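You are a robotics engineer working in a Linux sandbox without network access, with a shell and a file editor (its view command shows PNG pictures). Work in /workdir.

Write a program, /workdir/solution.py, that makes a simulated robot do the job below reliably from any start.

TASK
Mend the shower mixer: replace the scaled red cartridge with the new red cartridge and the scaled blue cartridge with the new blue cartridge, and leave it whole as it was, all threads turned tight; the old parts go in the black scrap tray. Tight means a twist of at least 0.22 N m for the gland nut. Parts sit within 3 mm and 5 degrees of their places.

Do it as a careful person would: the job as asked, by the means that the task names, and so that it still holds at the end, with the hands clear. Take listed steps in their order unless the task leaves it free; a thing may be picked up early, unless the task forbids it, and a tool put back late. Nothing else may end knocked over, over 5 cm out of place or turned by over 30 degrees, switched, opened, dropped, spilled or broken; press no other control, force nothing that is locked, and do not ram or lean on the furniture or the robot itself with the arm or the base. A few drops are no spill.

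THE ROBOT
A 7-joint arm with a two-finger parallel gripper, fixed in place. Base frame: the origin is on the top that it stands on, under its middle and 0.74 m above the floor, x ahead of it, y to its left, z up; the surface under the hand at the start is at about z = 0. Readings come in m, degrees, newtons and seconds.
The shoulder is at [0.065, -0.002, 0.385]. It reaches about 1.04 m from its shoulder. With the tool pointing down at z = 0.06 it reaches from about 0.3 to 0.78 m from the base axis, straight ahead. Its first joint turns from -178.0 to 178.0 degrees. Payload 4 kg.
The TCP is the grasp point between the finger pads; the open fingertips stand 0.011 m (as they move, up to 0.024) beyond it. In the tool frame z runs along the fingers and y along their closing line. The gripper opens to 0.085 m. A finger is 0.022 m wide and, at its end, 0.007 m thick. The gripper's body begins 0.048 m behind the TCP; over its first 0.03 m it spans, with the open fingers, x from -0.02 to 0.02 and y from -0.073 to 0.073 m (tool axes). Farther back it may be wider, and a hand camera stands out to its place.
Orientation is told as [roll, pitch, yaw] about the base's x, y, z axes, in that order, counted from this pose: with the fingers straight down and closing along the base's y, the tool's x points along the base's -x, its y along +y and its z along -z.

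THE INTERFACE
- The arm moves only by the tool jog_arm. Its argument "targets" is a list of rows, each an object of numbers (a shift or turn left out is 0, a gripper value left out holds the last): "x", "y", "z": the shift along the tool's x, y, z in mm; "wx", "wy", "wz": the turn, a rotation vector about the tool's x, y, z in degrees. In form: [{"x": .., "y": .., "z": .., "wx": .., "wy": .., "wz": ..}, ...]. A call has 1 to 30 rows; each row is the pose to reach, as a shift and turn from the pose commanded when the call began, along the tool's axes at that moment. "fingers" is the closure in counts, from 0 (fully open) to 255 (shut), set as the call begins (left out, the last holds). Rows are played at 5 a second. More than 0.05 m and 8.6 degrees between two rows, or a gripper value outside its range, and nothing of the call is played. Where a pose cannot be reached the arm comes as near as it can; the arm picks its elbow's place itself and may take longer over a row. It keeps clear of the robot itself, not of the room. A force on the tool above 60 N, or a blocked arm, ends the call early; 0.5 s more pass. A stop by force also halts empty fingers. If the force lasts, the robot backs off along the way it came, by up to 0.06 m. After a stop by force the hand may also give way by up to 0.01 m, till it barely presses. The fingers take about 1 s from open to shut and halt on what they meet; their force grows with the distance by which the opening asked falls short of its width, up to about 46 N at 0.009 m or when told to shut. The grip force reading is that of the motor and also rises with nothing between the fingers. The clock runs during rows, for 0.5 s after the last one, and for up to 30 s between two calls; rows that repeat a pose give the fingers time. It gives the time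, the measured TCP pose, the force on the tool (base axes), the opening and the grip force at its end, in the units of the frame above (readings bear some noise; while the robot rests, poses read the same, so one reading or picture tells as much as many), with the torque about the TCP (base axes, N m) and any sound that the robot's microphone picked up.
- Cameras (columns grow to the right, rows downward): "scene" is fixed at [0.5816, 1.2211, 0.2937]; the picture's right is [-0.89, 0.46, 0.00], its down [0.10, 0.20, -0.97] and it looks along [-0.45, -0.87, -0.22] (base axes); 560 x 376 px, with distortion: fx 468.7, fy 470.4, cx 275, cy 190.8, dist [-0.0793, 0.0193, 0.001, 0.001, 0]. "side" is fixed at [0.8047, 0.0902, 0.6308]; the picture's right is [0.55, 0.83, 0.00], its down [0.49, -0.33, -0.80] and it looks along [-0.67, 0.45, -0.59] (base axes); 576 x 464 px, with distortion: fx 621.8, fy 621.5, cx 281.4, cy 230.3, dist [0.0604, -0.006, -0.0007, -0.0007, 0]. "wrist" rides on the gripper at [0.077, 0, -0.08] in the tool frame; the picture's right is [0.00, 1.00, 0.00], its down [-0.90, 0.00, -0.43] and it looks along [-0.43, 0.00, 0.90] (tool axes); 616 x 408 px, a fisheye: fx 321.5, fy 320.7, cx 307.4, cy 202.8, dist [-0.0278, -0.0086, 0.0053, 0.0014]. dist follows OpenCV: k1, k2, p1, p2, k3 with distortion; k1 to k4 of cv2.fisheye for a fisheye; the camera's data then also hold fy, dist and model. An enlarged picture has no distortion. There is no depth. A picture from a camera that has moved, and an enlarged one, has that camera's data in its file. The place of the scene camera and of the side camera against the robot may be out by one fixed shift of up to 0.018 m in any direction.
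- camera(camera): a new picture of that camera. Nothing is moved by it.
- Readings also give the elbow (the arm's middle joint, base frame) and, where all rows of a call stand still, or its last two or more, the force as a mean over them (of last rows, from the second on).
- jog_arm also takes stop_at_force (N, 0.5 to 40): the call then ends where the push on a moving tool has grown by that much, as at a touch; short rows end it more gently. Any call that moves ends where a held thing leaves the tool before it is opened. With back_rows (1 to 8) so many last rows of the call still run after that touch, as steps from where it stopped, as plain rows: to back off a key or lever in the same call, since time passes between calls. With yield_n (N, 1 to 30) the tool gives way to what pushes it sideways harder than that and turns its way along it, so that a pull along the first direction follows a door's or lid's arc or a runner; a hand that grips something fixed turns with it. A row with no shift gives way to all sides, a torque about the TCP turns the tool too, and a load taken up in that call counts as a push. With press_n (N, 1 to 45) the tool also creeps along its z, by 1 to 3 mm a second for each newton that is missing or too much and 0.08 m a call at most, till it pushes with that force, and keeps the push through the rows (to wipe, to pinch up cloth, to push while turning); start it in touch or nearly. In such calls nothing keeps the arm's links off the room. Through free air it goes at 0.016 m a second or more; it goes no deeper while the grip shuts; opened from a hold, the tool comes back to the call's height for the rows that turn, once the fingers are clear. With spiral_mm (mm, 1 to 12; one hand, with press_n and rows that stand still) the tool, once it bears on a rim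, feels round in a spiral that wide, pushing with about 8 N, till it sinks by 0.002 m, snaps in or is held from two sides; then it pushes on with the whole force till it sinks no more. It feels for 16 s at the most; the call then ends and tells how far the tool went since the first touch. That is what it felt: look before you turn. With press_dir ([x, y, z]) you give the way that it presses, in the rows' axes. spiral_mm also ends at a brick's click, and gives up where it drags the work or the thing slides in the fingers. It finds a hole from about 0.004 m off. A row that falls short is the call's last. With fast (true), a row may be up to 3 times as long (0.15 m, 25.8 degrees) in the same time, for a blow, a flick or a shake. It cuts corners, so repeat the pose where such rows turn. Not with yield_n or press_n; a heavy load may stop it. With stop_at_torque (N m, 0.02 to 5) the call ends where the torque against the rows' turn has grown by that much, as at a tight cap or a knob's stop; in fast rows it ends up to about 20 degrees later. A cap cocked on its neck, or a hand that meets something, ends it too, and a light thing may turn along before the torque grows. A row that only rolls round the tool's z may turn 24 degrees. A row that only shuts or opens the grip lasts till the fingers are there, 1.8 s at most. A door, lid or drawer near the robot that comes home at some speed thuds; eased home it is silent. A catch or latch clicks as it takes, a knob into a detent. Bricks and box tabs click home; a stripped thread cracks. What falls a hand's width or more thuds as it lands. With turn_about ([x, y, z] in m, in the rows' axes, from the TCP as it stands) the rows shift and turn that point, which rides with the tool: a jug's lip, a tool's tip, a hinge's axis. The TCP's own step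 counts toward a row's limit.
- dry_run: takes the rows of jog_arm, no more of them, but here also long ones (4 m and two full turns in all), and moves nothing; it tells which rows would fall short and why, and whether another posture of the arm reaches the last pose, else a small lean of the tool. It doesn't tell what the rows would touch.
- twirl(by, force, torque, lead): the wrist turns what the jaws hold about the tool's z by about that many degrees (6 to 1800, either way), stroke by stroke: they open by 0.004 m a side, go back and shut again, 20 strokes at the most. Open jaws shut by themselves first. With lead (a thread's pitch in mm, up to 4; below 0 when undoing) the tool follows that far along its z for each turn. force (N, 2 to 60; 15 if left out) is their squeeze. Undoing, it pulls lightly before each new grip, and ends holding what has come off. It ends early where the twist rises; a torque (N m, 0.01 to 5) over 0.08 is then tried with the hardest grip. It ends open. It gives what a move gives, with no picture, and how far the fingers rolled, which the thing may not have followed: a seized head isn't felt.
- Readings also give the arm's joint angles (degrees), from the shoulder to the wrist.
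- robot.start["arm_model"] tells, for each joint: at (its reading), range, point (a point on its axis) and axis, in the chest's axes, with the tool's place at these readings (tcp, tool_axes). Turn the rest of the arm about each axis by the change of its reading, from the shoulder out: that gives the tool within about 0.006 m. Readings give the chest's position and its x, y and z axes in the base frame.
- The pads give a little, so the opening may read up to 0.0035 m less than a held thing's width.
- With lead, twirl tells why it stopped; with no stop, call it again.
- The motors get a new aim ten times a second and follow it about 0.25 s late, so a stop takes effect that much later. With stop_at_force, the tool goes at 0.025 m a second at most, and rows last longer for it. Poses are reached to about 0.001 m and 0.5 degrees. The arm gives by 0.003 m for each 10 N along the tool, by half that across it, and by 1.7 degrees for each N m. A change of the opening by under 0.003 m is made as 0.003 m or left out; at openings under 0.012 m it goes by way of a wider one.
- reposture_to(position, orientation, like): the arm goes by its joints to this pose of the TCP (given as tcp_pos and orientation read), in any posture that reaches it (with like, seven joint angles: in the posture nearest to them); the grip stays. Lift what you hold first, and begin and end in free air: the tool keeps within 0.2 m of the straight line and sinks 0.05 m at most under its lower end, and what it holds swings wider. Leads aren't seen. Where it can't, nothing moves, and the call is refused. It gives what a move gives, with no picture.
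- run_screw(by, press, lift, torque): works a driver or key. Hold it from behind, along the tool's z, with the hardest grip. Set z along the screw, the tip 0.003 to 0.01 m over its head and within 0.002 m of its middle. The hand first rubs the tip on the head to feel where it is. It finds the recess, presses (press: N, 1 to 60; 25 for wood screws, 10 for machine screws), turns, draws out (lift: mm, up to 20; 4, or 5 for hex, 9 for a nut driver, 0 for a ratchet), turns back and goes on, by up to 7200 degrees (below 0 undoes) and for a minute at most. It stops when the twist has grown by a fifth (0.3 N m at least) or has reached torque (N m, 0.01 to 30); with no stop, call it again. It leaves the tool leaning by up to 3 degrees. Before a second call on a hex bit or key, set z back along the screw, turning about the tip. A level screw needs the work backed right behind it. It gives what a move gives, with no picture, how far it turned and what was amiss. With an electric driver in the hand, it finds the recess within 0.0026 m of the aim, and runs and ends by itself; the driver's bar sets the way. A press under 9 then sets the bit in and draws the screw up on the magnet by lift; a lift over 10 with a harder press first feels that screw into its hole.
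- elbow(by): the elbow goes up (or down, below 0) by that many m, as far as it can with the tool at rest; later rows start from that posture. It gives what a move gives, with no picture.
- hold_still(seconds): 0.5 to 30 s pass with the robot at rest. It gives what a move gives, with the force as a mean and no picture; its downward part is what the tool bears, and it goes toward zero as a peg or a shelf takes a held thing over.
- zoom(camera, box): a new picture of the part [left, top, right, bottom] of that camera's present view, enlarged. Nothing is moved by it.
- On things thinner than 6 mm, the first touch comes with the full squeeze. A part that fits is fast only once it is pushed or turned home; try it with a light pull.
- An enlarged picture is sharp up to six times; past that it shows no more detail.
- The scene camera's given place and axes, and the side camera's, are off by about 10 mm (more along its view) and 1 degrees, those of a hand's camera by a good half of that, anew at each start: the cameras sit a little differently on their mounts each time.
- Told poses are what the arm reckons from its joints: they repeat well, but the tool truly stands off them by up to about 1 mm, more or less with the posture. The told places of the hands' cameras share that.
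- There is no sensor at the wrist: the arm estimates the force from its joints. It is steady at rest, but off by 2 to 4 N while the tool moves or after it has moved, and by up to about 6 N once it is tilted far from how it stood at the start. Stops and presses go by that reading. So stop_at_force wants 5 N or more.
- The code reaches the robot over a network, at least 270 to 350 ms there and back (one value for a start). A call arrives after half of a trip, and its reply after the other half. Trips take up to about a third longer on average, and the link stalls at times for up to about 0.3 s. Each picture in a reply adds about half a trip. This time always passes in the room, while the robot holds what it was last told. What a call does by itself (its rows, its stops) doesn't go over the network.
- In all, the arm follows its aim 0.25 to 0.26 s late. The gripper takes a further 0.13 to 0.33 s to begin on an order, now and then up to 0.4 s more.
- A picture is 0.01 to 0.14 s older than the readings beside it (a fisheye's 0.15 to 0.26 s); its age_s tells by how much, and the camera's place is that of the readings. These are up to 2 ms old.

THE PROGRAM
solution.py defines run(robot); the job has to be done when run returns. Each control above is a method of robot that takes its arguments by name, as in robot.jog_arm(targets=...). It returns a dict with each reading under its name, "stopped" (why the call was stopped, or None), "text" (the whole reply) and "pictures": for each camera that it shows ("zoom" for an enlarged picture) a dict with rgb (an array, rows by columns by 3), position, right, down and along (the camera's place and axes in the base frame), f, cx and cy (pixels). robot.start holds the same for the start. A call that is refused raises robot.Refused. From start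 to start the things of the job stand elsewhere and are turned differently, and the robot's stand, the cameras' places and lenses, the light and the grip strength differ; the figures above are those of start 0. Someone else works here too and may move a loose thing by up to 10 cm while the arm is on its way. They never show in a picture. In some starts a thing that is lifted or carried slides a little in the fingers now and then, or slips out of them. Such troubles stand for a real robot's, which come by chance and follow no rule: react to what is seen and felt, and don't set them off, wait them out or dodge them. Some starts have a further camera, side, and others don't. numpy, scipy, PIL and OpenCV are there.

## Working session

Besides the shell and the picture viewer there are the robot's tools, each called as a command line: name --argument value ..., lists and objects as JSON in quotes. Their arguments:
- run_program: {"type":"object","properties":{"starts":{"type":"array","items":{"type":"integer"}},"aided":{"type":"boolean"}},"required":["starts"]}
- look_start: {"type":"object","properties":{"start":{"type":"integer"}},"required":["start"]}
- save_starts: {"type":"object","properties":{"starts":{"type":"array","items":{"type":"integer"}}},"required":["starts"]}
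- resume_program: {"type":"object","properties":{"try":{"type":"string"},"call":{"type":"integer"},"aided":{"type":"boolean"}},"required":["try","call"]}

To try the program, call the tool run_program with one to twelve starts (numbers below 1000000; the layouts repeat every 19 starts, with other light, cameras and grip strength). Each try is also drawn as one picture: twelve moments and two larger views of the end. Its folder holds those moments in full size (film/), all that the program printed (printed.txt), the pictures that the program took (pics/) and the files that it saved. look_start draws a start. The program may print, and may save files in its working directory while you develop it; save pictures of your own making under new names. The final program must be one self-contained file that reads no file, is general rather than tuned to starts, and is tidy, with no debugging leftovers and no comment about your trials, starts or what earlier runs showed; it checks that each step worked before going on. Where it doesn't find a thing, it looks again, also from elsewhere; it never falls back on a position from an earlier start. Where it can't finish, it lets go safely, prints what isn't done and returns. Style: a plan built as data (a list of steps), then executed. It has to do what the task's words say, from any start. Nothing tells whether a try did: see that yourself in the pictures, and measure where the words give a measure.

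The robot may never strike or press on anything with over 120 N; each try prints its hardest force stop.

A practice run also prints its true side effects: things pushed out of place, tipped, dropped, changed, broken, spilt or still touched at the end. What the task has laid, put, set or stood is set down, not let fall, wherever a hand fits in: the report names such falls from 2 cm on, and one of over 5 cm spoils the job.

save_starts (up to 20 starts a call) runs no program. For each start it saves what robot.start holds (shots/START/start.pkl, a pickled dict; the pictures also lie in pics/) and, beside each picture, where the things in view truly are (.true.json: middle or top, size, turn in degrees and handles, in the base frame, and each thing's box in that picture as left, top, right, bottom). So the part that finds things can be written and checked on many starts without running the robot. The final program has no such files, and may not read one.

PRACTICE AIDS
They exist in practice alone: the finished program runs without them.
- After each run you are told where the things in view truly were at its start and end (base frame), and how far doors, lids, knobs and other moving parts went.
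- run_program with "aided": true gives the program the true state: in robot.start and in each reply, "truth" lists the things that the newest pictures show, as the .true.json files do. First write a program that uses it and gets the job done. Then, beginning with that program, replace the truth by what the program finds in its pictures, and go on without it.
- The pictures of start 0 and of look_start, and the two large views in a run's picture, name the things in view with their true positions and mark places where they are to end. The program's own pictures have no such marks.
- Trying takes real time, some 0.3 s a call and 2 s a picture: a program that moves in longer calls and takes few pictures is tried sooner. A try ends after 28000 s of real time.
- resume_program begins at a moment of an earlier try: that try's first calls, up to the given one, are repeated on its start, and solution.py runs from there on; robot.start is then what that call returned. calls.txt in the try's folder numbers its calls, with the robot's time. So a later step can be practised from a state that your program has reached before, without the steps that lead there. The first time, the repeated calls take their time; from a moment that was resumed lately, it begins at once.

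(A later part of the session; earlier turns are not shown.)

```bash
cd /workdir; cat src/e_scene.py
```

```text
# ---------------------------------------------------------------- what the camera has seen

CELL, CORNER, CELLS = 0.005, np.array([-0.35, -0.55]), (300, 340)
CRUISE, LEAFLET_TOP = 0.145, 0.28
ON_A_TOP, ANYHOW = np.array([0.01, 0.01, 0.0007, 0.1, 0.1, 6]), np.array([0.01, 0.01, 0.01, 12, 12, 12])


def cell_of(points):
    index = np.clip(((points[..., :2] - CORNER) / CELL).astype(int), 0, np.array(CELLS) - 1)
    return index[..., 0], index[..., 1]


def chroma(rgb):
    return np.log((rgb[..., [0, 2]] + 4) / (rgb[..., [1]] + 4))


class Scene:
    """Where the things are and where the table is bare, from the wrist camera's pictures."""

    def __init__(self):
        self.mount = Mount()
        self.mixer, self.tray = Body(), Tray()
        self.parts = [Plate()]
        for side in SIDES:
            self.parts += [Handle(side), Nut(side), Cartridge("scaled", side), Cartridge("new", side)]
        for part in self.parts:
            part.fitted = not part.name.startswith("new")
        self.cells = level(CORNER + CELL * (np.indices(CELLS).reshape(2, -1).T + 0.5), 0)
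        self.bare, self.wooden, self.paper, self.tall = (np.zeros(CELLS, bool) for _ in range(4))
        self.inland, self.shelter = np.ones(CELLS), np.ones(CELLS)
        self.table_colour, self.balked = None, []

    def named(self, name):
        return next(thing for thing in [self.mixer, self.tray] + self.parts if thing.name == name)

    def known(self, *but):
        return [thing for thing in [self.mixer, self.tray] + self.parts if thing.pose is not None and thing not in but]

    def in_front(self, thing):
        """The things that may hide a thing; those on the mixer count as the mixer's own."""
        return [other for other in self.known(thing, self.tray) if not (thing is self.mixer and other.fitted)]

    def on_mixer(self, part):
        return part.seat if part.pose is None else inverse(self.mixer.pose) @ part.pose

    def shape_of(self, thing):
        if thing is not self.mixer:
            return thing.shape
        return Shape(*thing.shape.pieces, *[piece.moved(self.on_mixer(part))
                                            for part in self.parts if part.fitted for piece in part.shape.pieces])

    def put(self, thing, pose):
        if thing is self.mixer:
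            for part in self.parts:
                if part.fitted:
                    part.pose = pose @ self.on_mixer(part)
        elif thing is self.tray:
            for part in self.parts:
                if part.scrapped:
                    part.pose = pose @ inverse(thing.pose) @ part.pose
        thing.pose = pose

    def forget(self, thing):
        if thing.pose is not None:
            thing.last_seen = thing.pose
        if isinstance(thing, Part):
            thing.pose, thing.fitted, thing.scrapped = None, False, False

    def refine(self, thing, pose, views, spread=ON_A_TOP, **options):
        spread = spread * [1, 1, 1, 1, 1, bool(thing.symmetry) or pose[2, 2] < 0.9]
        middle = apply(pose, thing.shape.corners.mean(axis=0))
        return Fit(self.shape_of(thing), pose, shift(*middle), spread, views, self.in_front(thing), **options)

    @staticmethod
    def either_way(thing, pose, fit_near):
        """The fit near a pose; for the plate, the one with its ends swapped if the colours say so."""
        fit = fit_near(pose)
        if isinstance(thing, Plate):
            swapped = fit_near(pose @ turn(z=180))
            if swapped.score > 1.08 * fit.score:
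                return swapped
        return fit

    def track(self, thing, view):
        """The best fit of a thing close to where it was."""
        def fit_near(pose):
            turns = (0, -3, 3) if thing.symmetry or not thing.upright else (0,)
            guesses = [shift(*thing.place) @ turn(z=by) @ shift(*-thing.place) @ pose for by in turns]
            poses = search(self.shape_of(thing), guesses, 0.012, view, self.in_front(thing), keep=2)
            return max((self.refine(thing, guess, [view]) for guess in poses + [pose]), key=lambda fit: fit.score)

        return self.either_way(thing, self.levelled(thing, thing.pose), fit_near)

    def settle(self, part, views):
        """The best fit of a part on its stem or in its bore, at whatever height it has come to rest."""
        seat, others = self.mixer.pose @ part.seat, self.in_front(part)
        spread = np.array([0.0007, 0.0007, 0.0004, 0.1, 0.1, 2 * bool(part.symmetry)])

        def best_at(believed, heights):
            spins = range(-30, 30, 4) if part.symmetry == 60 else [0]
            guesses = [at_height(believed, z) @ turn(z=spin) for z in heights for spin in spins]
            poses = search(part.shape, guesses, 0.0005, views[0], others, keep=2) or [believed]
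            return max((Fit(part.shape, pose, pose, spread, views, others, (3, 2, 2)) for pose in poses),
                       key=lambda fit: fit.score)

        def fit_near(pose):
            same = best_at(pose, [pose[2, 3]])
            other = best_at(pose, seat[2, 3] + np.arange(0, part.entry + 0.001, 0.003))
            return other if other.score > 1.2 * same.score else same

        return self.either_way(part, seat if part.pose is None else part.pose, fit_near)

    @staticmethod
    def in_hand(part, views):
        """The best fit of a held part, which may have slid and swung between the fingers."""
        hand, spread = views[0].hand, np.array([0.002, 0.0004, 0.002, 0.2, 1.0, 0.2 * bool(part.symmetry)])
        best = Fit(part.shape, part.pose, hand, spread, views[:1])
        guesses = [hand @ shift(z=z) @ turn(y=swing) @ inverse(hand) @ part.pose
                   for z in (-0.005, 0, 0.005, 0.01, 0.015) for swing in (0, -3, 3, -7, 7, -12, 12, -20, 20)]
        for pose in search(part.shape, guesses, 0.005, views[0], plane=hand @ turn(x=90), keep=4):
            fit = Fit(part.shape, pose, hand, spread * [1, 1, 1, 1, 2, 1], views[:1])
            if fit.score > 1.15 * best.score and fit.count >= 50:
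                best = fit
        if len(views) > 1:
            best.pose = Fit(part.shape, best.pose, hand, spread, views, reaches=(3, 2, 2)).pose
        return best

    @staticmethod
    def levelled(thing, pose, within=2.0):
        """The pose in which the thing rests on a level top, if there is one within so many degrees of this."""
        spins = range(0, 360, thing.symmetry) if thing.symmetry else (0, heading(-pose[2, :2]))
        options = itertools.product([pose @ turn(z=spin) for spin in spins], thing.rests)
        spun, rest = min(options, key=lambda pair: round(angle(pair[0][2, :3], pair[1][2, :3]), 3))
        if angle(spun[2, :3], rest[2, :3]) > within:
            return pose
        z = pose[2, 3] - rest[2, 3]
        top = min((0, TRAY_FLOOR, BOARD_TOP), key=lambda top: abs(top - z))
        return standing(pose[0, 3], pose[1, 3], top if z < 0.0095 else z, heading(spun[:3, 1]) - 90) @ rest

    def strange(self, view):
        """The pixels that show neither the table nor the board where one of them is known to be."""
        rgb = cv2.GaussianBlur(view.rgb, (0, 0), 1)
        cells = cell_of(view.ground(np.dstack(np.indices(view.clear.shape)[::-1]), 0))
        table = ndimage.binary_fill_holes(self.bare) & ~ndimage.binary_dilation(self.wooden | self.tall, iterations=2)
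        board = ndimage.binary_erosion(self.wooden, iterations=2)
        return table[cells] & ~self.table_like(rgb) | board[cells] & (self.against_table(rgb)[1] < 0.25)

    def patches(self, thing, view, paint):
        """The patches of a paint in a view that no other known thing accounts for."""
        if paint == PLAIN:
            mask = ndimage.binary_fill_holes(self.strange(view) & view.clear)
        elif paint == DARK:
            grey, _, light = self.against_table(cv2.GaussianBlur(view.rgb, (0, 0), 1.5))
            mask = (light < 0.25) | ((light < 0.8) & (grey > 0.07))
            return view.blobs(ndimage.binary_opening(ndimage.binary_fill_holes(mask & view.clear), iterations=3))
        else:
            mask = view.tints[..., paint - 1] > {RED: 0.18, BLUE: 0.12, BRASS: 0.5}[paint]
        others = self.in_front(thing) if paint != PLAIN else self.known(thing)
        taken = view.cover(apply(other.pose, piece.corners) for other in others for piece in other.shape.pieces
                           if paint in (PLAIN, piece.paint))
        mask &= ~ndimage.binary_dilation(taken, iterations=2)
        return view.blobs(mask if paint in (RED, BLUE) else ndimage.binary_opening(mask, iterations=2))

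    def guesses(self, thing, view, rests):
        """Groups of poses that the patches in a view suggest."""
        paints = [paint for paint, _, _ in thing.marks] + [RED, BLUE] * bool(thing.pairs)
        patches = {paint: self.patches(thing, view, paint) for paint in paints}

        def sightings(paint, point, area):
            for pixels in patches[paint]:
                place = view.ground(pixels.mean(axis=0), point[2])
                size = len(pixels) / view.focal.prod() * np.sum((place - view.eye) ** 2)
                if 0.2 < size / area < 2.5 and 0.2 < radius(place) < 1.0:
                    yield place, pixels

        for rest, ((x, y, z), area) in itertools.product(rests, thing.pairs):
            ends = apply(rest, [(-x, y, z), (x, y, z)])
            for (red, _), (blue, _) in itertools.product(sightings(RED, ends[0], area), sightings(BLUE, ends[1], area)):
                if rest[2, 2] > 0.1 and abs(np.linalg.norm(blue - red) / (2 * x) - 1) < 0.12:
                    yield [standing(*(red + blue)[:2] / 2, 0, heading(blue - red) + by)
                           @ shift(*-ends.mean(axis=0)[:2]) @ rest for by in (0, -2, 2)]
        for rest, (paint, point, area) in itertools.product(rests, thing.marks):
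            point = apply(rest, point)
            for place, pixels in sightings(paint, point, area):
                yaws = range(0, 360, 10) if abs(rest[2, 2]) < 0.99 else range(0, max(thing.symmetry, 1), 6)
                slides = [0]
                if isinstance(thing, Plate) and abs(rest[2, 0]) < 0.9:
                    box = cv2.boxPoints(cv2.minAreaRect(view.ground(pixels, point[2])[:, :2].astype(np.float32)))
                    side = max(box[1] - box[0], box[2] - box[1], key=np.linalg.norm)
                    place, yaws = box.mean(axis=0), (heading(side), heading(-side))
                    slides = np.array([-0.5, 0, 0.5]) * (thing.length - np.linalg.norm(side))
                yield [standing(*place[:2], 0, yaw) @ shift(slide - point[0], -point[1]) @ rest
                       for yaw in yaws for slide in slides]

    def doubtful(self, thing, pose):
        """Whether a pose lies off the table or on the leaflet, whose drawings look much like the parts."""
        cell = cell_of(thing.middle(pose))
        return self.tall[cell] or self.inland[cell] == 0

    def has_its_metal(self, cartridge, pose, views):
        """Whether the stem at this pose is brass for a new cartridge, or chalky for a scaled one."""
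        stem, warmths = apply(pose, np.linspace((0, 0, 0.034), (0, 0, 0.069), 15)), []
        for view in views:
            colours, shown = self.colours_at(view, stem, self.in_front(cartridge), 0.5)
            if shown.sum() >= 5:
                warmths.append(np.median(self.against_table(colours[shown])[1]))
        return bool(warmths) and (max(warmths) > 0.45 if cartridge.new else np.median(warmths) < 0.6)

    def credits(self, thing, fit, views):
        """Whether a fit is good and shows this very thing, not a drawing or a part that looks like it."""
        if not fit.good or fit.score < 0.68 and self.doubtful(thing, fit.pose):
            return False
        twins = [other for other in self.known(thing) if type(other) is type(thing)]
        if any(np.linalg.norm(other.middle(other.pose) - thing.middle(fit.pose)) < 0.01 for other in twins):
            return False
        return not isinstance(thing, Cartridge) or self.has_its_metal(thing, fit.pose, views)

    def candidates(self, thing, views, rests):
        """Fits in single views from every guess, the likeliest first and only a few for any one place."""
        shape, others = self.shape_of(thing), self.in_front(thing)
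        span = 0.015 if isinstance(thing, (Tray, Plate)) else 0.007
        fits = [self.refine(thing, pose, [view]) for view in views for guesses in self.guesses(thing, view, rests)
                for pose in search(shape, guesses, span, view, others, keep=1)]
        chosen = []
        for fit in sorted(fits, key=lambda fit: -fit.weight):
            least = 0.6 if self.doubtful(thing, fit.pose) else 0.25
            if fit.score > least and sum(distance(fit.pose, other.pose) < 0.05 for other in chosen) < 10:
                chosen.append(fit)
        return chosen[:40]

    def discover(self, thing, views, together=True):
        """The best fit of a thing that rests on the table or the board anywhere in the views, or None."""
        tops = (0, BOARD_TOP) if isinstance(thing, Part) else (0,)
        fits = self.candidates(thing, views, [raised(rest, top) for rest in thing.rests for top in tops])
        if together and len(views) > 1:
            fits = [self.refine(thing, fit.pose, views) for fit in fits]
        return next((fit for fit in sorted(fits, key=lambda fit: -fit.weight) if self.credits(thing, fit, views)), None)

    def dangling(self, part, views):
        """Fits of a part that hangs askew on the tip of a stem, the likeliest first."""
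        tips = [apply(stem.pose, (0, 0, 0.07)) for stem in self.parts if stem.fitted and isinstance(stem, Cartridge)]
        fits = []
        for tip, tilt, view in itertools.product(tips, part.dangles, views):
            guesses = [standing(*tip, yaw) @ turn(y=tilt) @ turn(z=spin) @ shift(z=-0.017)
                       for yaw in range(0, 360, 20) for spin in range(0, max(part.symmetry, 1), 30)]
            fits += [self.refine(part, pose, [view], ANYHOW)
                     for pose in search(part.shape, guesses, 0.012, view, self.in_front(part), keep=1)]
        return sorted(fits, key=lambda fit: -fit.weight)

    def unbound(self, part, poses, views):
        """Fits near some poses that may tilt any way, the likeliest first."""
        fits = [self.refine(part, pose, views, ANYHOW, reaches=(7, 5, 4, 3, 2, 2)) for pose in poses]
        return sorted(fits, key=lambda fit: -fit.weight)

    def right_way(self, part, fit, views):
        """The fit, or a flipped one if that suits the coloured spots better."""
        flipped = [self.refine(part, fit.pose @ flip, views) for flip in part.flips]
        return max([fit] + [other for other in flipped if other.paint > fit.paint + 2], key=lambda fit: fit.paint)

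    def pin_down(self, part, views):
        """The best fit in several views of a part that may have fallen, even onto the mixer; or None."""
        tops = (0, BOARD_TOP) + part.ledges
        rests = [raised(rest, top) for rest in part.rests for top in tops] + [part.tipped(*by) for by in part.askew]
        found = self.candidates(part, views, rests) + self.dangling(part, views)[:6]
        if part.last_seen is not None:
            found.append(self.refine(part, part.last_seen, views))
        free = self.unbound(part, [fit.pose for fit in found], views)
        if isinstance(part, Nut):
            spun = [fit.pose @ turn(z=spin) for fit in free[:3] for spin in range(0, 60, 12)]
            free = self.unbound(part, spun, views)
        flat = [self.refine(part, self.levelled(part, fit.pose, 20), views) for fit in free[:4] + found[:4]]
        ranked = ([(fit.weight, fit) for fit in free] + [(fit.weight * 1.12, fit) for fit in flat]
                  + [(fit.weight * 1.25, fit) for fit in [self.settle(part, views)]])
        ranked.sort(key=lambda pair: -pair[0])
        fits = (self.right_way(part, fit, views) for _, fit in ranked if fit.good)
        return next((fit for fit in fits if self.credits(part, fit, views)), None)

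    def calibrate(self, views):
        """Finds the camera's true seat on the hand from views of the mixer; gives the misfit in sigmas."""
        shape, rough, seen = self.shape_of(self.mixer), self.mixer.pose, []
        slack = np.diag(np.array([0.0004] * 3 + [0.1] * 3) ** 2)
        for view in views:
            for pose in search(shape, [rough @ turn(z=by) for by in (0, -2, 2)], 0.02, view, keep=1):
                fit = Fit(shape, pose, pose, np.array([0.01] * 3 + [1, 1, 3]), [view], reaches=(8, 6, 4, 3, 2, 2))
                if fit.score > 0.4 and fit.count > 300:
                    scatter = np.linalg.inv(fit.certainty + 1e-6 * np.eye(6)) * 4 + slack
                    seen.append((view, inverse(view.pose) @ fit.pose, np.linalg.cholesky(np.linalg.inv(scatter)).T))
        if len(seen) < 3:
            return np.inf

        def mixer(p):
            return standing(rough[0, 3] + p[6], rough[1, 3] + p[7], p[8], heading(rough[:3, 0]) + p[9])

        def misfit(p):
            back, error = inverse(mixer(p)), twist(p[:6])
            misses = [weight @ untwist(back @ view.told @ error @ pose) for view, pose, weight in seen]
            return np.r_[np.hstack(misses), p[:3] / 0.01, p[3:6] / 1.0, p[8] / 0.0005]

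        best = least_squares(misfit, np.zeros(10), x_scale=[1e-3] * 3 + [0.3] * 3 + [1e-3] * 3 + [0.3], loss="soft_l1")
        self.mount.error = twist(best.x[:6])
        self.put(self.mixer, mixer(best.x))
        for view in views:
            view.mask_hand()
        return float(np.sqrt(np.mean(best.fun ** 2)))

    @staticmethod
    def colours_at(view, points, things, blur=1.5):
        """The colours of some points in a view, and which of them it shows past the things."""
        pixels = view.project(points)
        shown = view.shows(pixels)
        for thing in things:
            shown[shown] = ~thing.shape.hides(thing.pose, points[shown], view.eye)
        pixels = np.clip(pixels.round().astype(int), 0, np.array(view.clear.shape[::-1]) - 1)
        return cv2.GaussianBlur(view.rgb, (0, 0), blur)[pixels[:, 1], pixels[:, 0]], shown

    def learn_table(self, views):
        """Takes the commonest colour round the mixer for the table's."""
        ring = self.cells[np.linalg.norm(self.cells - self.mixer.place, axis=1) < 0.15]
        seen = [self.colours_at(view, ring, self.known()) for view in views]
        colours = np.vstack([colours[shown] for colours, shown in seen])
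        tints = chroma(colours)
        alike = np.linalg.norm(tints[::25, None] - tints, axis=2) < 0.03
        self.table_colour = np.median(colours[alike[alike.sum(axis=1).argmax()]], axis=0)

    def against_table(self, rgb):
        """How much less green, how much warmer and how many times brighter than the table a colour is."""
        red, blue = np.moveaxis(chroma(rgb) - chroma(self.table_colour), -1, 0)
        return red + blue, red - blue, rgb[..., 1] / self.table_colour[1]

    def table_like(self, rgb):
        grey, warm, light = self.against_table(rgb)
        return (np.abs(grey) < 0.055) & (np.abs(warm) < 0.18) & (light > 0.3)

    def map_ground(self, view):
        colours, shown = self.colours_at(view, self.cells, self.known())
        grey, warm, light = (layer.reshape(CELLS) for layer in self.against_table(colours))
        shown = shown.reshape(CELLS)
        paper = shown & (grey > 0.06) & (grey < 0.25) & (warm > -0.05) & (warm < 0.3) & (light > 0.6)
        self.bare |= ndimage.binary_opening(shown & self.table_like(colours).reshape(CELLS), np.ones((9, 9)))
        self.wooden |= ndimage.binary_opening(shown & (warm > 0.35), iterations=7)
        self.paper |= ndimage.binary_closing(ndimage.binary_opening(paper, iterations=2), iterations=8)
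        self.tall = ndimage.binary_opening(self.paper & ~self.wooden & ~self.bare, iterations=3)

    def measure_ground(self):
        """Works out for each cell how far it lies from the table's edge and from the leaflet."""
        border = cv2.convexHull(np.argwhere(self.bare)[:, ::-1].astype(np.int32))
        self.inland = ndimage.distance_transform_edt(cv2.fillConvexPoly(np.zeros(CELLS, np.uint8), border, 1)) * CELL
        if self.tall.any():
            self.shelter = ndimage.distance_transform_edt(~self.tall) * CELL

    def brush(self, hand):
        """How deep the hand or the forearm comes into the room that the upright leaflet needs."""
        wrist = wrist_of(hand)
        limb = np.vstack([np.linspace(apply(hand, (0, 0, -0.1)), wrist, 6), wrist - 0.1 * forearm_of(hand)])
        return max(0, np.minimum(0.085 - self.shelter[cell_of(limb)], LEAFLET_TOP + 0.075 - limb[:, 2]).max())

    def is_bare(self, view, part, pose):
        """Whether the view still shows bare table where a part is to stand; forgets the spot if not."""
        flat = apply(pose, part.shape.corners)[:, :2]
        near = self.cells[np.linalg.norm(self.cells[:, :2] - flat.mean(axis=0), axis=1) < 0.14]
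        hull = cv2.convexHull(flat.astype(np.float32))
        cells = near[[cv2.pointPolygonTest(hull, (x, y), True) > -0.015 for x, y, _ in near]]
        colours, shown = self.colours_at(view, cells, self.known())
        grey, warm, light = self.against_table(colours)
        taken = shown & ((np.abs(grey) > 0.15) | (np.abs(warm) > 0.35))
        if taken.sum() < 12:
            return True
        self.bare[cell_of(cells[taken])] = False
        return False

    def heights(self, *but):
        """The height of the known things over each cell."""
        tops = np.zeros(CELLS, np.float32)
        for thing in self.known(*but):
            for solid in thing.shape.solids:
                corners = apply(thing.pose, solid.corners)
                hull = cv2.convexHull(np.column_stack(cell_of(corners)[::-1]).astype(np.int32))
                drawn = cv2.drawContours(np.zeros_like(tops), [hull], 0, float(corners[:, 2].max()),
                                         1 if thing is self.tray else cv2.FILLED)
                tops = np.maximum(tops, drawn)
        return tops

    def ceiling(self, *but):
        """The height above which the way is free."""
        return max([CRUISE] + [apply(thing.pose, thing.shape.corners)[:, 2].max() + 0.02 for thing in self.known(*but)])

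    def spots(self, part, rest=np.eye(4)):
        """Poses for a part on bare table, each with a cost.

        Roomy ones close to the mixer, away from the table's edge and from the leaflet, cost least."""
        free = self.bare & ~ndimage.binary_fill_holes(ndimage.grey_dilation(self.heights(part), 3) > 0)
        plate = self.named("cover plate")
        if isinstance(part, Handle) and plate.fitted:
            for _, berth in self.spots(plate)[:1]:
                free[cell_of(apply(berth, between(plate.shape.corners * [1, 1.6, 1])))] = False
        room = ndimage.distance_transform_edt(free) * CELL
        drawbacks = (30 * np.maximum(0.07 - room, 0) + 10 * np.maximum(0.12 - self.inland, 0)
                     + 15 * np.maximum(0.14 - self.shelter, 0))
        places = self.cells.reshape(*CELLS, 3)[::3, ::3].reshape(-1, 3)
        reach = np.linalg.norm(places[:, :2] - SHOULDER[:2], axis=1)
        places = places[np.abs(reach - 0.52) < (0.17 if rest[2, 2] > 0.9 else 0.23)]
        middle = part.middle(rest)
        beyond = max(np.ptp(apply(rest, part.shape.corners)[:, 0]) / 2 - 0.025, 0)
        found = []
        for yaw in range(0, 360, 15):
            cells = cell_of(places[:, None] + np.linspace(-beyond, beyond, 5)[:, None] * direction(yaw))
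            costs = 4 * np.linalg.norm(places - self.mixer.place, axis=1) + drawbacks[cells].max(axis=1)
            roomy = room[cells].min(axis=1) >= 0.04
            ranked = [k for k in np.argsort(costs) if roomy[k]]
            found += [(costs[k], standing(*places[k], yaw) @ shift(-middle[0], -middle[1]) @ rest)
                      for k in ranked[:60:6] + ranked[60::len(ranked) // 12 + 1]]
        return sorted(found, key=lambda pair: pair[0])

    def tray_spots(self, part):
        """Poses for a part in the tray, away from what is in there; upright ones cost least."""
        taken = [other.place for other in self.parts if other.scrapped and other is not part]
        found = []
        for x, y in ((-0.025, 0), (0.025, 0), (0, -0.02), (0, 0.02)):
            place = apply(self.tray.pose, (x, y, TRAY_FLOOR))
            room = min((np.linalg.norm((place - other)[:2]) for other in taken), default=1)
            cost = 1 + abs(y) * 25 + 100 * max(0.045 - room, 0) - np.linalg.norm(place - SHOULDER)
            found += [(cost, standing(*place, yaw)) for yaw in range(0, 360, 15)]
            for yaw in (heading(self.tray.pose[:3, 0]) + by for by in ((90, 270) if x else (0, 180))):
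                found += [(cost + 2, standing(*place, yaw) @ shift(-0.035) @ rest) for rest in part.rests[1:]]
        return sorted(found, key=lambda pair: pair[0])

    def seats(self, part):
        """The poses in which a part may sit on the mixer."""
        yaws = range(0, 360, 15) if isinstance(part, (Nut, Cartridge)) else [0]
        return [(0, self.mixer.pose @ part.seat @ turn(z=yaw)) for yaw in yaws]

    def on_stem(self, part, play):
        """Whether a part is in line with its seat, and at most that much above it."""
        pose = inverse(part.seat) @ self.on_mixer(part)
        straight = pose[2, 2] > 0.997 and (pose[0, 0] > 0.997 or not isinstance(part, Plate))
        return bool(straight and np.hypot(*pose[:2, 3]) < 0.003 and -0.004 < pose[2, 3] < play + 0.0025)

    def is_home(self, part, play=0.0):
        play += 0.002 * isinstance(part, Cartridge)
        return part.fitted and self.on_stem(part, play) and (not isinstance(part, Handle) or part.snapped)

    def in_tray(self, part):
        if part.pose is None or part.fitted:
            return False
        corners = apply(inverse(self.tray.pose) @ part.pose, part.shape.corners)
        return bool((np.abs(corners.mean(axis=0)[:2]) < [0.055, 0.045]).all() and corners[:, 2].min() < 0.012)
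```

```bash
cd /workdir; cat src/g_job.py | head -330
```

```text
# ---------------------------------------------------------------- the job

ROLL_LIMIT, TIGHT, NEARLY_DOWN, LONGEST_SLIDE = 150, 0.38, 1020, 0.035
SURVEY = [(0.57, bearing, 22) for bearing in (80, 54, 27, 0)]
FARTHER = ([(0.72, bearing, 35) for bearing in (85, 62, 38, 14, -10)]
           + [(0.42, bearing, 0) for bearing in (80, 50, 20, -10)])


def vantage(reach, bearing, lean):
    return hand_pose(around(reach, bearing, 0.36), bearing, lean)


def facing(point, roll, height):
    """A pose of the hand that points at a place on the table from a height, as upright as the arm's reach allows."""
    bearing = np.clip(azimuth(point), -40, 88)
    poses = (standing(*around(reach, bearing, 0), bearing) @ turn(y=-lean) @ hand_pose((0, 0, height), roll)
             for reach in np.arange(max(radius(point), 0.37), 0.3, -0.02) for lean in (0, 12, 24))
    return next(pose for pose in poses if reachable(pose) and reachable(raised(pose, 0.02)))


def towards(pose, height):
    """The pose, raised to nearly that height as far as the arm reaches."""
    while pose[2, 3] < height - 0.05 and reachable(raised(pose, 0.03)):
        pose = raised(pose, 0.03)
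    return pose


class Job:
    """The steps of the plan; each one looks before it acts and raises Trouble unless it has worked.

    grip is the held part's pose in the hand; it is in doubt once a look or a touch has not borne it out."""

    def __init__(self, robot):
        self.robot, self.arm, self.scene = robot, Arm(robot), Scene()
        self.held, self.grip, self.grip_in_doubt = None, None, False
        self.overview, self.idle_twists = [], []

    # ------------------------------------------------------------ looking

    def look(self):
        if self.held:
            self.held.pose = self.arm.pose @ self.grip
        picture = self.robot.camera(camera="wrist")["pictures"]["wrist"]
        return View(picture, self.arm.pose, self.arm.gap, self.scene.mount)

    def look_closer(self, view, *things):
        """The view and, where they fill only a small part of it, an enlarged one of some things."""
        pixels = view.project(np.vstack([apply(thing.pose, thing.shape.corners) for thing in things]))
        size = np.array(view.clear.shape[::-1])
        low, high = np.clip(pixels.min(axis=0) - 20, 0, size), np.clip(pixels.max(axis=0) + 20, 0, size)
        if not 40 < (high - low).min() <= (high - low).max() < 0.75 * size.min():
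            return [view]
        picture = self.robot.zoom(camera="wrist", box=[int(edge) for edge in (*low, *high)])["pictures"]["zoom"]
        return [view, View(picture, view.hand, view.gap, self.scene.mount)]

    def look_around(self, point, height):
        """Three views from above a point, each from another side."""
        height = max(height, self.scene.ceiling() + 0.025)
        if self.scene.tall[cell_of(facing(point, 0, height)[:2, 3] + polygon(24, 0.12))].any():
            height = LEAFLET_TOP + 0.05
        views = []
        for roll in (-110, 0, 110) if self.arm.joints[6] < 0 else (110, 0, -110):
            self.travel(facing(point, roll, height))
            views.append(self.look())
        return views

    def examine(self, part, point):
        """The best fit of a part in close views round a point; where that lies aside, round its own place."""
        for _ in range(2):
            views = self.look_around(point, 0.25 if isinstance(part, Plate) else 0.2)
            for thing in self.scene.known(*(other for other in self.scene.parts if other.fitted)):
                fit = self.scene.refine(thing, thing.pose, views)
                if fit.sure:
                    self.scene.put(thing, fit.pose)
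            fit = self.scene.pin_down(part, views)
            if not fit or np.linalg.norm((fit.pose[:3, 3] - point)[:2]) < 0.13:
                return fit
            point = fit.pose[:3, 3]
        return None

    def sightings(self, thing):
        """Fits of a thing, or None, from ever more places: where it was last, then from high up over the table."""
        vantages, small, tried = [vantage(*place) for place in SURVEY + FARTHER], isinstance(thing, Part), []
        if thing.last_seen is not None:
            vantages.sort(key=lambda pose: np.linalg.norm((pose - thing.last_seen)[:2, 3]))
            if small:
                yield self.examine(thing, thing.last_seen[:3, 3])
        for pose in vantages:
            self.travel(pose)
            fit = self.scene.discover(thing, [self.look()])
            if fit and small:
                fresh = all(distance(fit.pose, other) > 0.03 for other in tried)
                tried.append(fit.pose)
                yield self.examine(thing, fit.pose[:3, 3]) if fresh else None
            else:
                yield fit

    def hunt(self, thing):
        """Takes the first clear sighting of a thing, else the best one."""
        self.scene.forget(thing)
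        best = None
        for fit in itertools.islice(self.sightings(thing), thing.patience):
            thing.patience -= 1
            if fit:
                clear = fit.sure and (fit.weight > 0.75 or not isinstance(thing, Part))
                again = thing.last_seen is not None and distance(fit.pose, thing.last_seen) < 0.003
                if clear or again or best is None or fit.weight > best.weight:
                    best = fit
                if clear or again:
                    break
        if best is None:
            raise Trouble(f"the {thing.name} is nowhere in sight")
        self.scene.put(thing, thing.turned_as_before(best.pose))
        thing.fitted = isinstance(thing, Part) and self.scene.on_stem(thing, thing.entry)

    def locate(self, thing, view):
        """Takes a thing's pose from a view, else hunts for it; tells whether it is where the view was aimed."""
        scene = self.scene
        if thing.fitted and not self.locate(scene.mixer, view):
            return False
        fit = scene.settle(thing, [view]) if thing.fitted else scene.track(thing, view)
        if not (fit.sure or isinstance(thing, Part)):
            fit = max(filter(None, [fit, scene.discover(thing, [view])]), key=lambda fit: fit.weight)
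        if fit.sure or fit.good and (thing.fitted or not isinstance(thing, Part)):
            scene.put(thing, fit.pose)
            return True
        before = thing.pose
        self.hunt(thing)
        return distance(before, thing.pose) < 0.003

    def check_grip(self, views):
        """Takes from the views how the held part sits in the fingers now."""
        fit = self.scene.in_hand(self.held, views)
        if fit.good:
            self.held.pose, self.grip = fit.pose, inverse(views[0].hand) @ fit.pose
        else:
            self.grip_in_doubt = True

    # ------------------------------------------------------------ moving

    def aloft(self, hand):
        """The hand's pose, raised so that neither it nor its load can touch the things on the table."""
        low = lowest(hand, hand_cloud(0.04))
        if self.held:
            low = min(low, lowest(hand @ self.grip, self.held.shape.corners))
        return raised(hand, max(0, self.scene.ceiling(self.held) - low))

    def travel(self, goal):
        """Up, across and down to a pose, over the leaflet if it is in the way; an empty hand opens meanwhile."""
        start = self.aloft(self.arm.aim)
        start, end = towards(start, goal[2, 3]), towards(goal, start[2, 3])
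        depths = [self.scene.brush(pose) for pose in [start] + glide(polar(start), polar(end))]
        if max(depths) > max(depths[0], depths[-1]) + 0.01:
            start, end = (towards(pose, LEAFLET_TOP + 0.11) for pose in (start, end))
        self.arm.move(start, end, goal, **({} if self.held else {"fingers": counts(FULL_OPENING)}))
        self.arm.raise_elbow()

    def lift(self):
        """Straight up until the hand is clear of the work; tells whether something holds it back."""
        return self.arm.feel(self.aloft(self.arm.aim), self.held.pull if self.held else 15)

    def approach(self, choose, observe, offset=np.eye(4)):
        """Hovers over the hand's pose that is chosen, until a look from there leaves the choice as it is."""
        seen_from = None
        for _ in range(7):
            hand, grip = choose()
            hover = self.aloft(hand)
            lookouts = (at_height(hover @ aside, hover[2, 3]) for aside in (offset, inverse(offset)))
            lookout = next(filter(reachable, lookouts), hover)
            if (seen_from is not None and distance(seen_from, lookout) < 0.015
                    and angle(seen_from[:3, 0], hand[:3, 0]) < 40):
                if np.abs(untwist(inverse(self.arm.aim) @ hover) * [1, 1, 1, 0.001, 0.001, 0.001]).max() > 0.002:
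                    self.travel(hover)
                return hand, grip
            self.travel(lookout)
            seen_from = lookout if observe(self.look(), hand @ grip) else None
        raise Trouble("the scene keeps changing")

    def close_on(self, part):
        self.arm.grip(0)
        if not part.width - 0.004 < self.arm.gap < part.width + 0.008:
            raise Trouble(f"the fingers missed the {part.name}")

    def check_held(self):
        if self.arm.gap < self.held.width - 0.004:
            raise Trouble(f"the {self.held.name} slipped")

    def let_go(self):
        self.held = None
        self.arm.grip(self.arm.gap + 0.016)
        self.arm.move(self.aloft(self.arm.aim))
        self.arm.grip(FULL_OPENING)

    def grasp(self, part, targets, roll=None):
        """Closes the fingers on a part in a way that suits one of the targets, else a stopover."""
        seated = part.fitted

        def choose():
            if part.fitted != seated:
                raise Trouble(f"the {part.name} is not where it was")
            planner, start = Planner(self.scene, part), self.arm.aim
            choice = planner.take(targets(), start, roll) or planner.take(planner.stopovers(), start, roll)
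            if not choice:
                self.scene.forget(part)
                raise Trouble(f"there is no way to take the {part.name}")
            return choice

        hand, grip = self.approach(choose, lambda view, _: self.locate(part, view))
        self.scene.balked.append(hand)
        self.arm.feel(hand, gentle=0.004, fingers=counts(part.opening))
        if self.arm.pose[2, 3] > hand[2, 3] + 0.0025:
            raise Trouble(f"something is in the way of the {part.name}")
        x, _, z = (inverse(self.arm.pose) @ hand)[:3, 3]
        self.close_on(part)
        self.scene.balked.clear()
        self.grip, self.grip_in_doubt = shift(x, 0, z) @ grip, False

    def make_room(self, part):
        """Moves the nearest loose neighbour away where the fingers have no room round a part."""
        def is_free(thing):
            return Planner(self.scene, thing).take(None, self.arm.aim) is not None

        def gap(other):
            return np.linalg.norm(apply(other.pose, between(other.shape.corners)) - middle, axis=1).min()

        if not (part.fitted or is_free(part)):
            middle = part.middle(part.pose)
            loose = [other for other in self.scene.known(part, self.scene.mixer, self.scene.tray)
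                     if not (other.fitted or other.scrapped) and gap(other) < 0.09 and is_free(other)]
            if loose:
                self.remove(min(loose, key=gap))

    def pick_up(self, part, targets):
        self.make_room(part)
        self.grasp(part, targets, -ROLL_LIMIT if isinstance(part, Nut) and part.fitted else None)
        start, seated = self.arm.aim, part.fitted
        if seated and isinstance(part, Nut):
            self.work_loose(part)
        if isinstance(part, Handle):
            part.snapped = False
        self.held, part.fitted, part.scrapped, part.fallen = part, False, False, False
        if self.lift():
            self.check_held()
            self.arm.feel(at_height(self.arm.aim, start[2, 3]))
            self.held, part.fitted = None, seated
            raise Trouble(f"the {part.name} did not come along")

    def bring(self, part, targets):
        """Gets a part into the hand in a grip that suits one of the targets."""
        for _ in range(4):
            if self.held is not part:
                self.pick_up(part, targets)
            if Planner(self.scene, part, lenient=True).place(self.grip, targets(), self.arm.aim)[1] is not None:
                return
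            self.set_aside()
        raise Trouble(f"no grip on the {part.name} suits its place")

    def carry(self, targets, observe, offset=np.eye(4), swings=(0,)):
        """Hovers with the held part over one of the targets; gives the hand's pose and the part's for it.

        Where it can't get there level, it may arrive swung by one of the swings, to settle as it is let go."""
        def choose():
            places = targets()
            for swing, lenient in itertools.product(swings, (False, True)):
                grip = turn(y=swing) @ self.grip
                hand = Planner(self.scene, self.held, lenient).place(grip, places, self.arm.aim)[1]
                if hand is not None:
                    return hand, grip
            raise Trouble(f"the {self.held.name} can't be put down in this grip")

        hand, grip = self.approach(choose, observe, offset)
        return hand, hand @ grip

    def set_down(self, targets, into=None):
        """Stands the held part on the table or into the tray, and sees that it is there."""
        part = self.held

        def observe(view, pose):
            self.check_grip([view])
            return self.locate(into, view) if into else self.scene.is_bare(view, part, pose)

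        hand, pose = self.carry(targets, observe, swings=(0, -6, 6, -12, 12, -20, 20))
        foot = min(lowest(hand, hand_cloud(part.width)), lowest(hand @ self.grip, part.shape.corners))
        touch = raised(hand, lowest(pose, part.shape.corners) - foot)
        self.arm.feel(raised(touch, -0.01), gentle=0.016)
        self.check_held()
        if self.arm.pose[2, 3] > touch[2, 3] + (LONGEST_SLIDE if self.grip_in_doubt else 0.011):
            self.scene.bare[cell_of(pose[:3, 3])], self.grip_in_doubt = False, True
            raise Trouble(f"something is under the {part.name}")
        part.pose = pose
        self.let_go()
        view = self.look()
        if into:
            self.locate(into, view)
        self.locate(part, view)

    def set_aside(self):
        self.set_down(lambda: Planner(self.scene, self.held).stopovers())

    def insert(self, part):
        """Lowers the held part onto its seat, as far as it goes by itself."""
        def observe(view, _):
            if not self.locate(self.scene.mixer, view):
                return False
            self.check_grip(self.look_closer(view, part))
            return True

        offset = shift(y=0.07) if isinstance(part, Plate) else shift(x=-0.03)
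        hand, _ = self.carry(lambda: self.scene.seats(part), observe, offset)
        if self.arm.feel(raised(hand, part.entry + 0.004)):
            raise Trouble(f"the {part.name} was stopped above its seat")
        self.arm.reconcile()
        line, self.arm.heard = hand, ""
        for tries_left in (2, 1, 0):
            self.arm.feel(at_height(line, hand[2, 3] - 0.007), step=0.003, gentle=0.016 + part.stop)
            self.check_held()
            height = self.arm.pose[2, 3] - hand[2, 3]
            if height < -0.0045:
                raise Trouble(f"the {part.name} has missed its seat")
            if height < part.stop + 0.0025:
                return hand
            if tries_left:
                self.arm.play([self.arm.aim] * 2, press_n=8, spiral_mm=2, press_dir=list(-self.arm.aim[2, :3]))
                line = self.arm.aim
        raise Trouble(f"the {part.name} does not go on")

    def press_home(self, handle, hand):
        """Pushes a handle down in small steps until it snaps onto its stem."""
        while "snap" not in self.arm.heard and self.arm.push < 45 and self.arm.aim[2, 3] > hand[2, 3] - 0.022:
            self.arm.play([raised(self.arm.aim, -0.0025)])
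```

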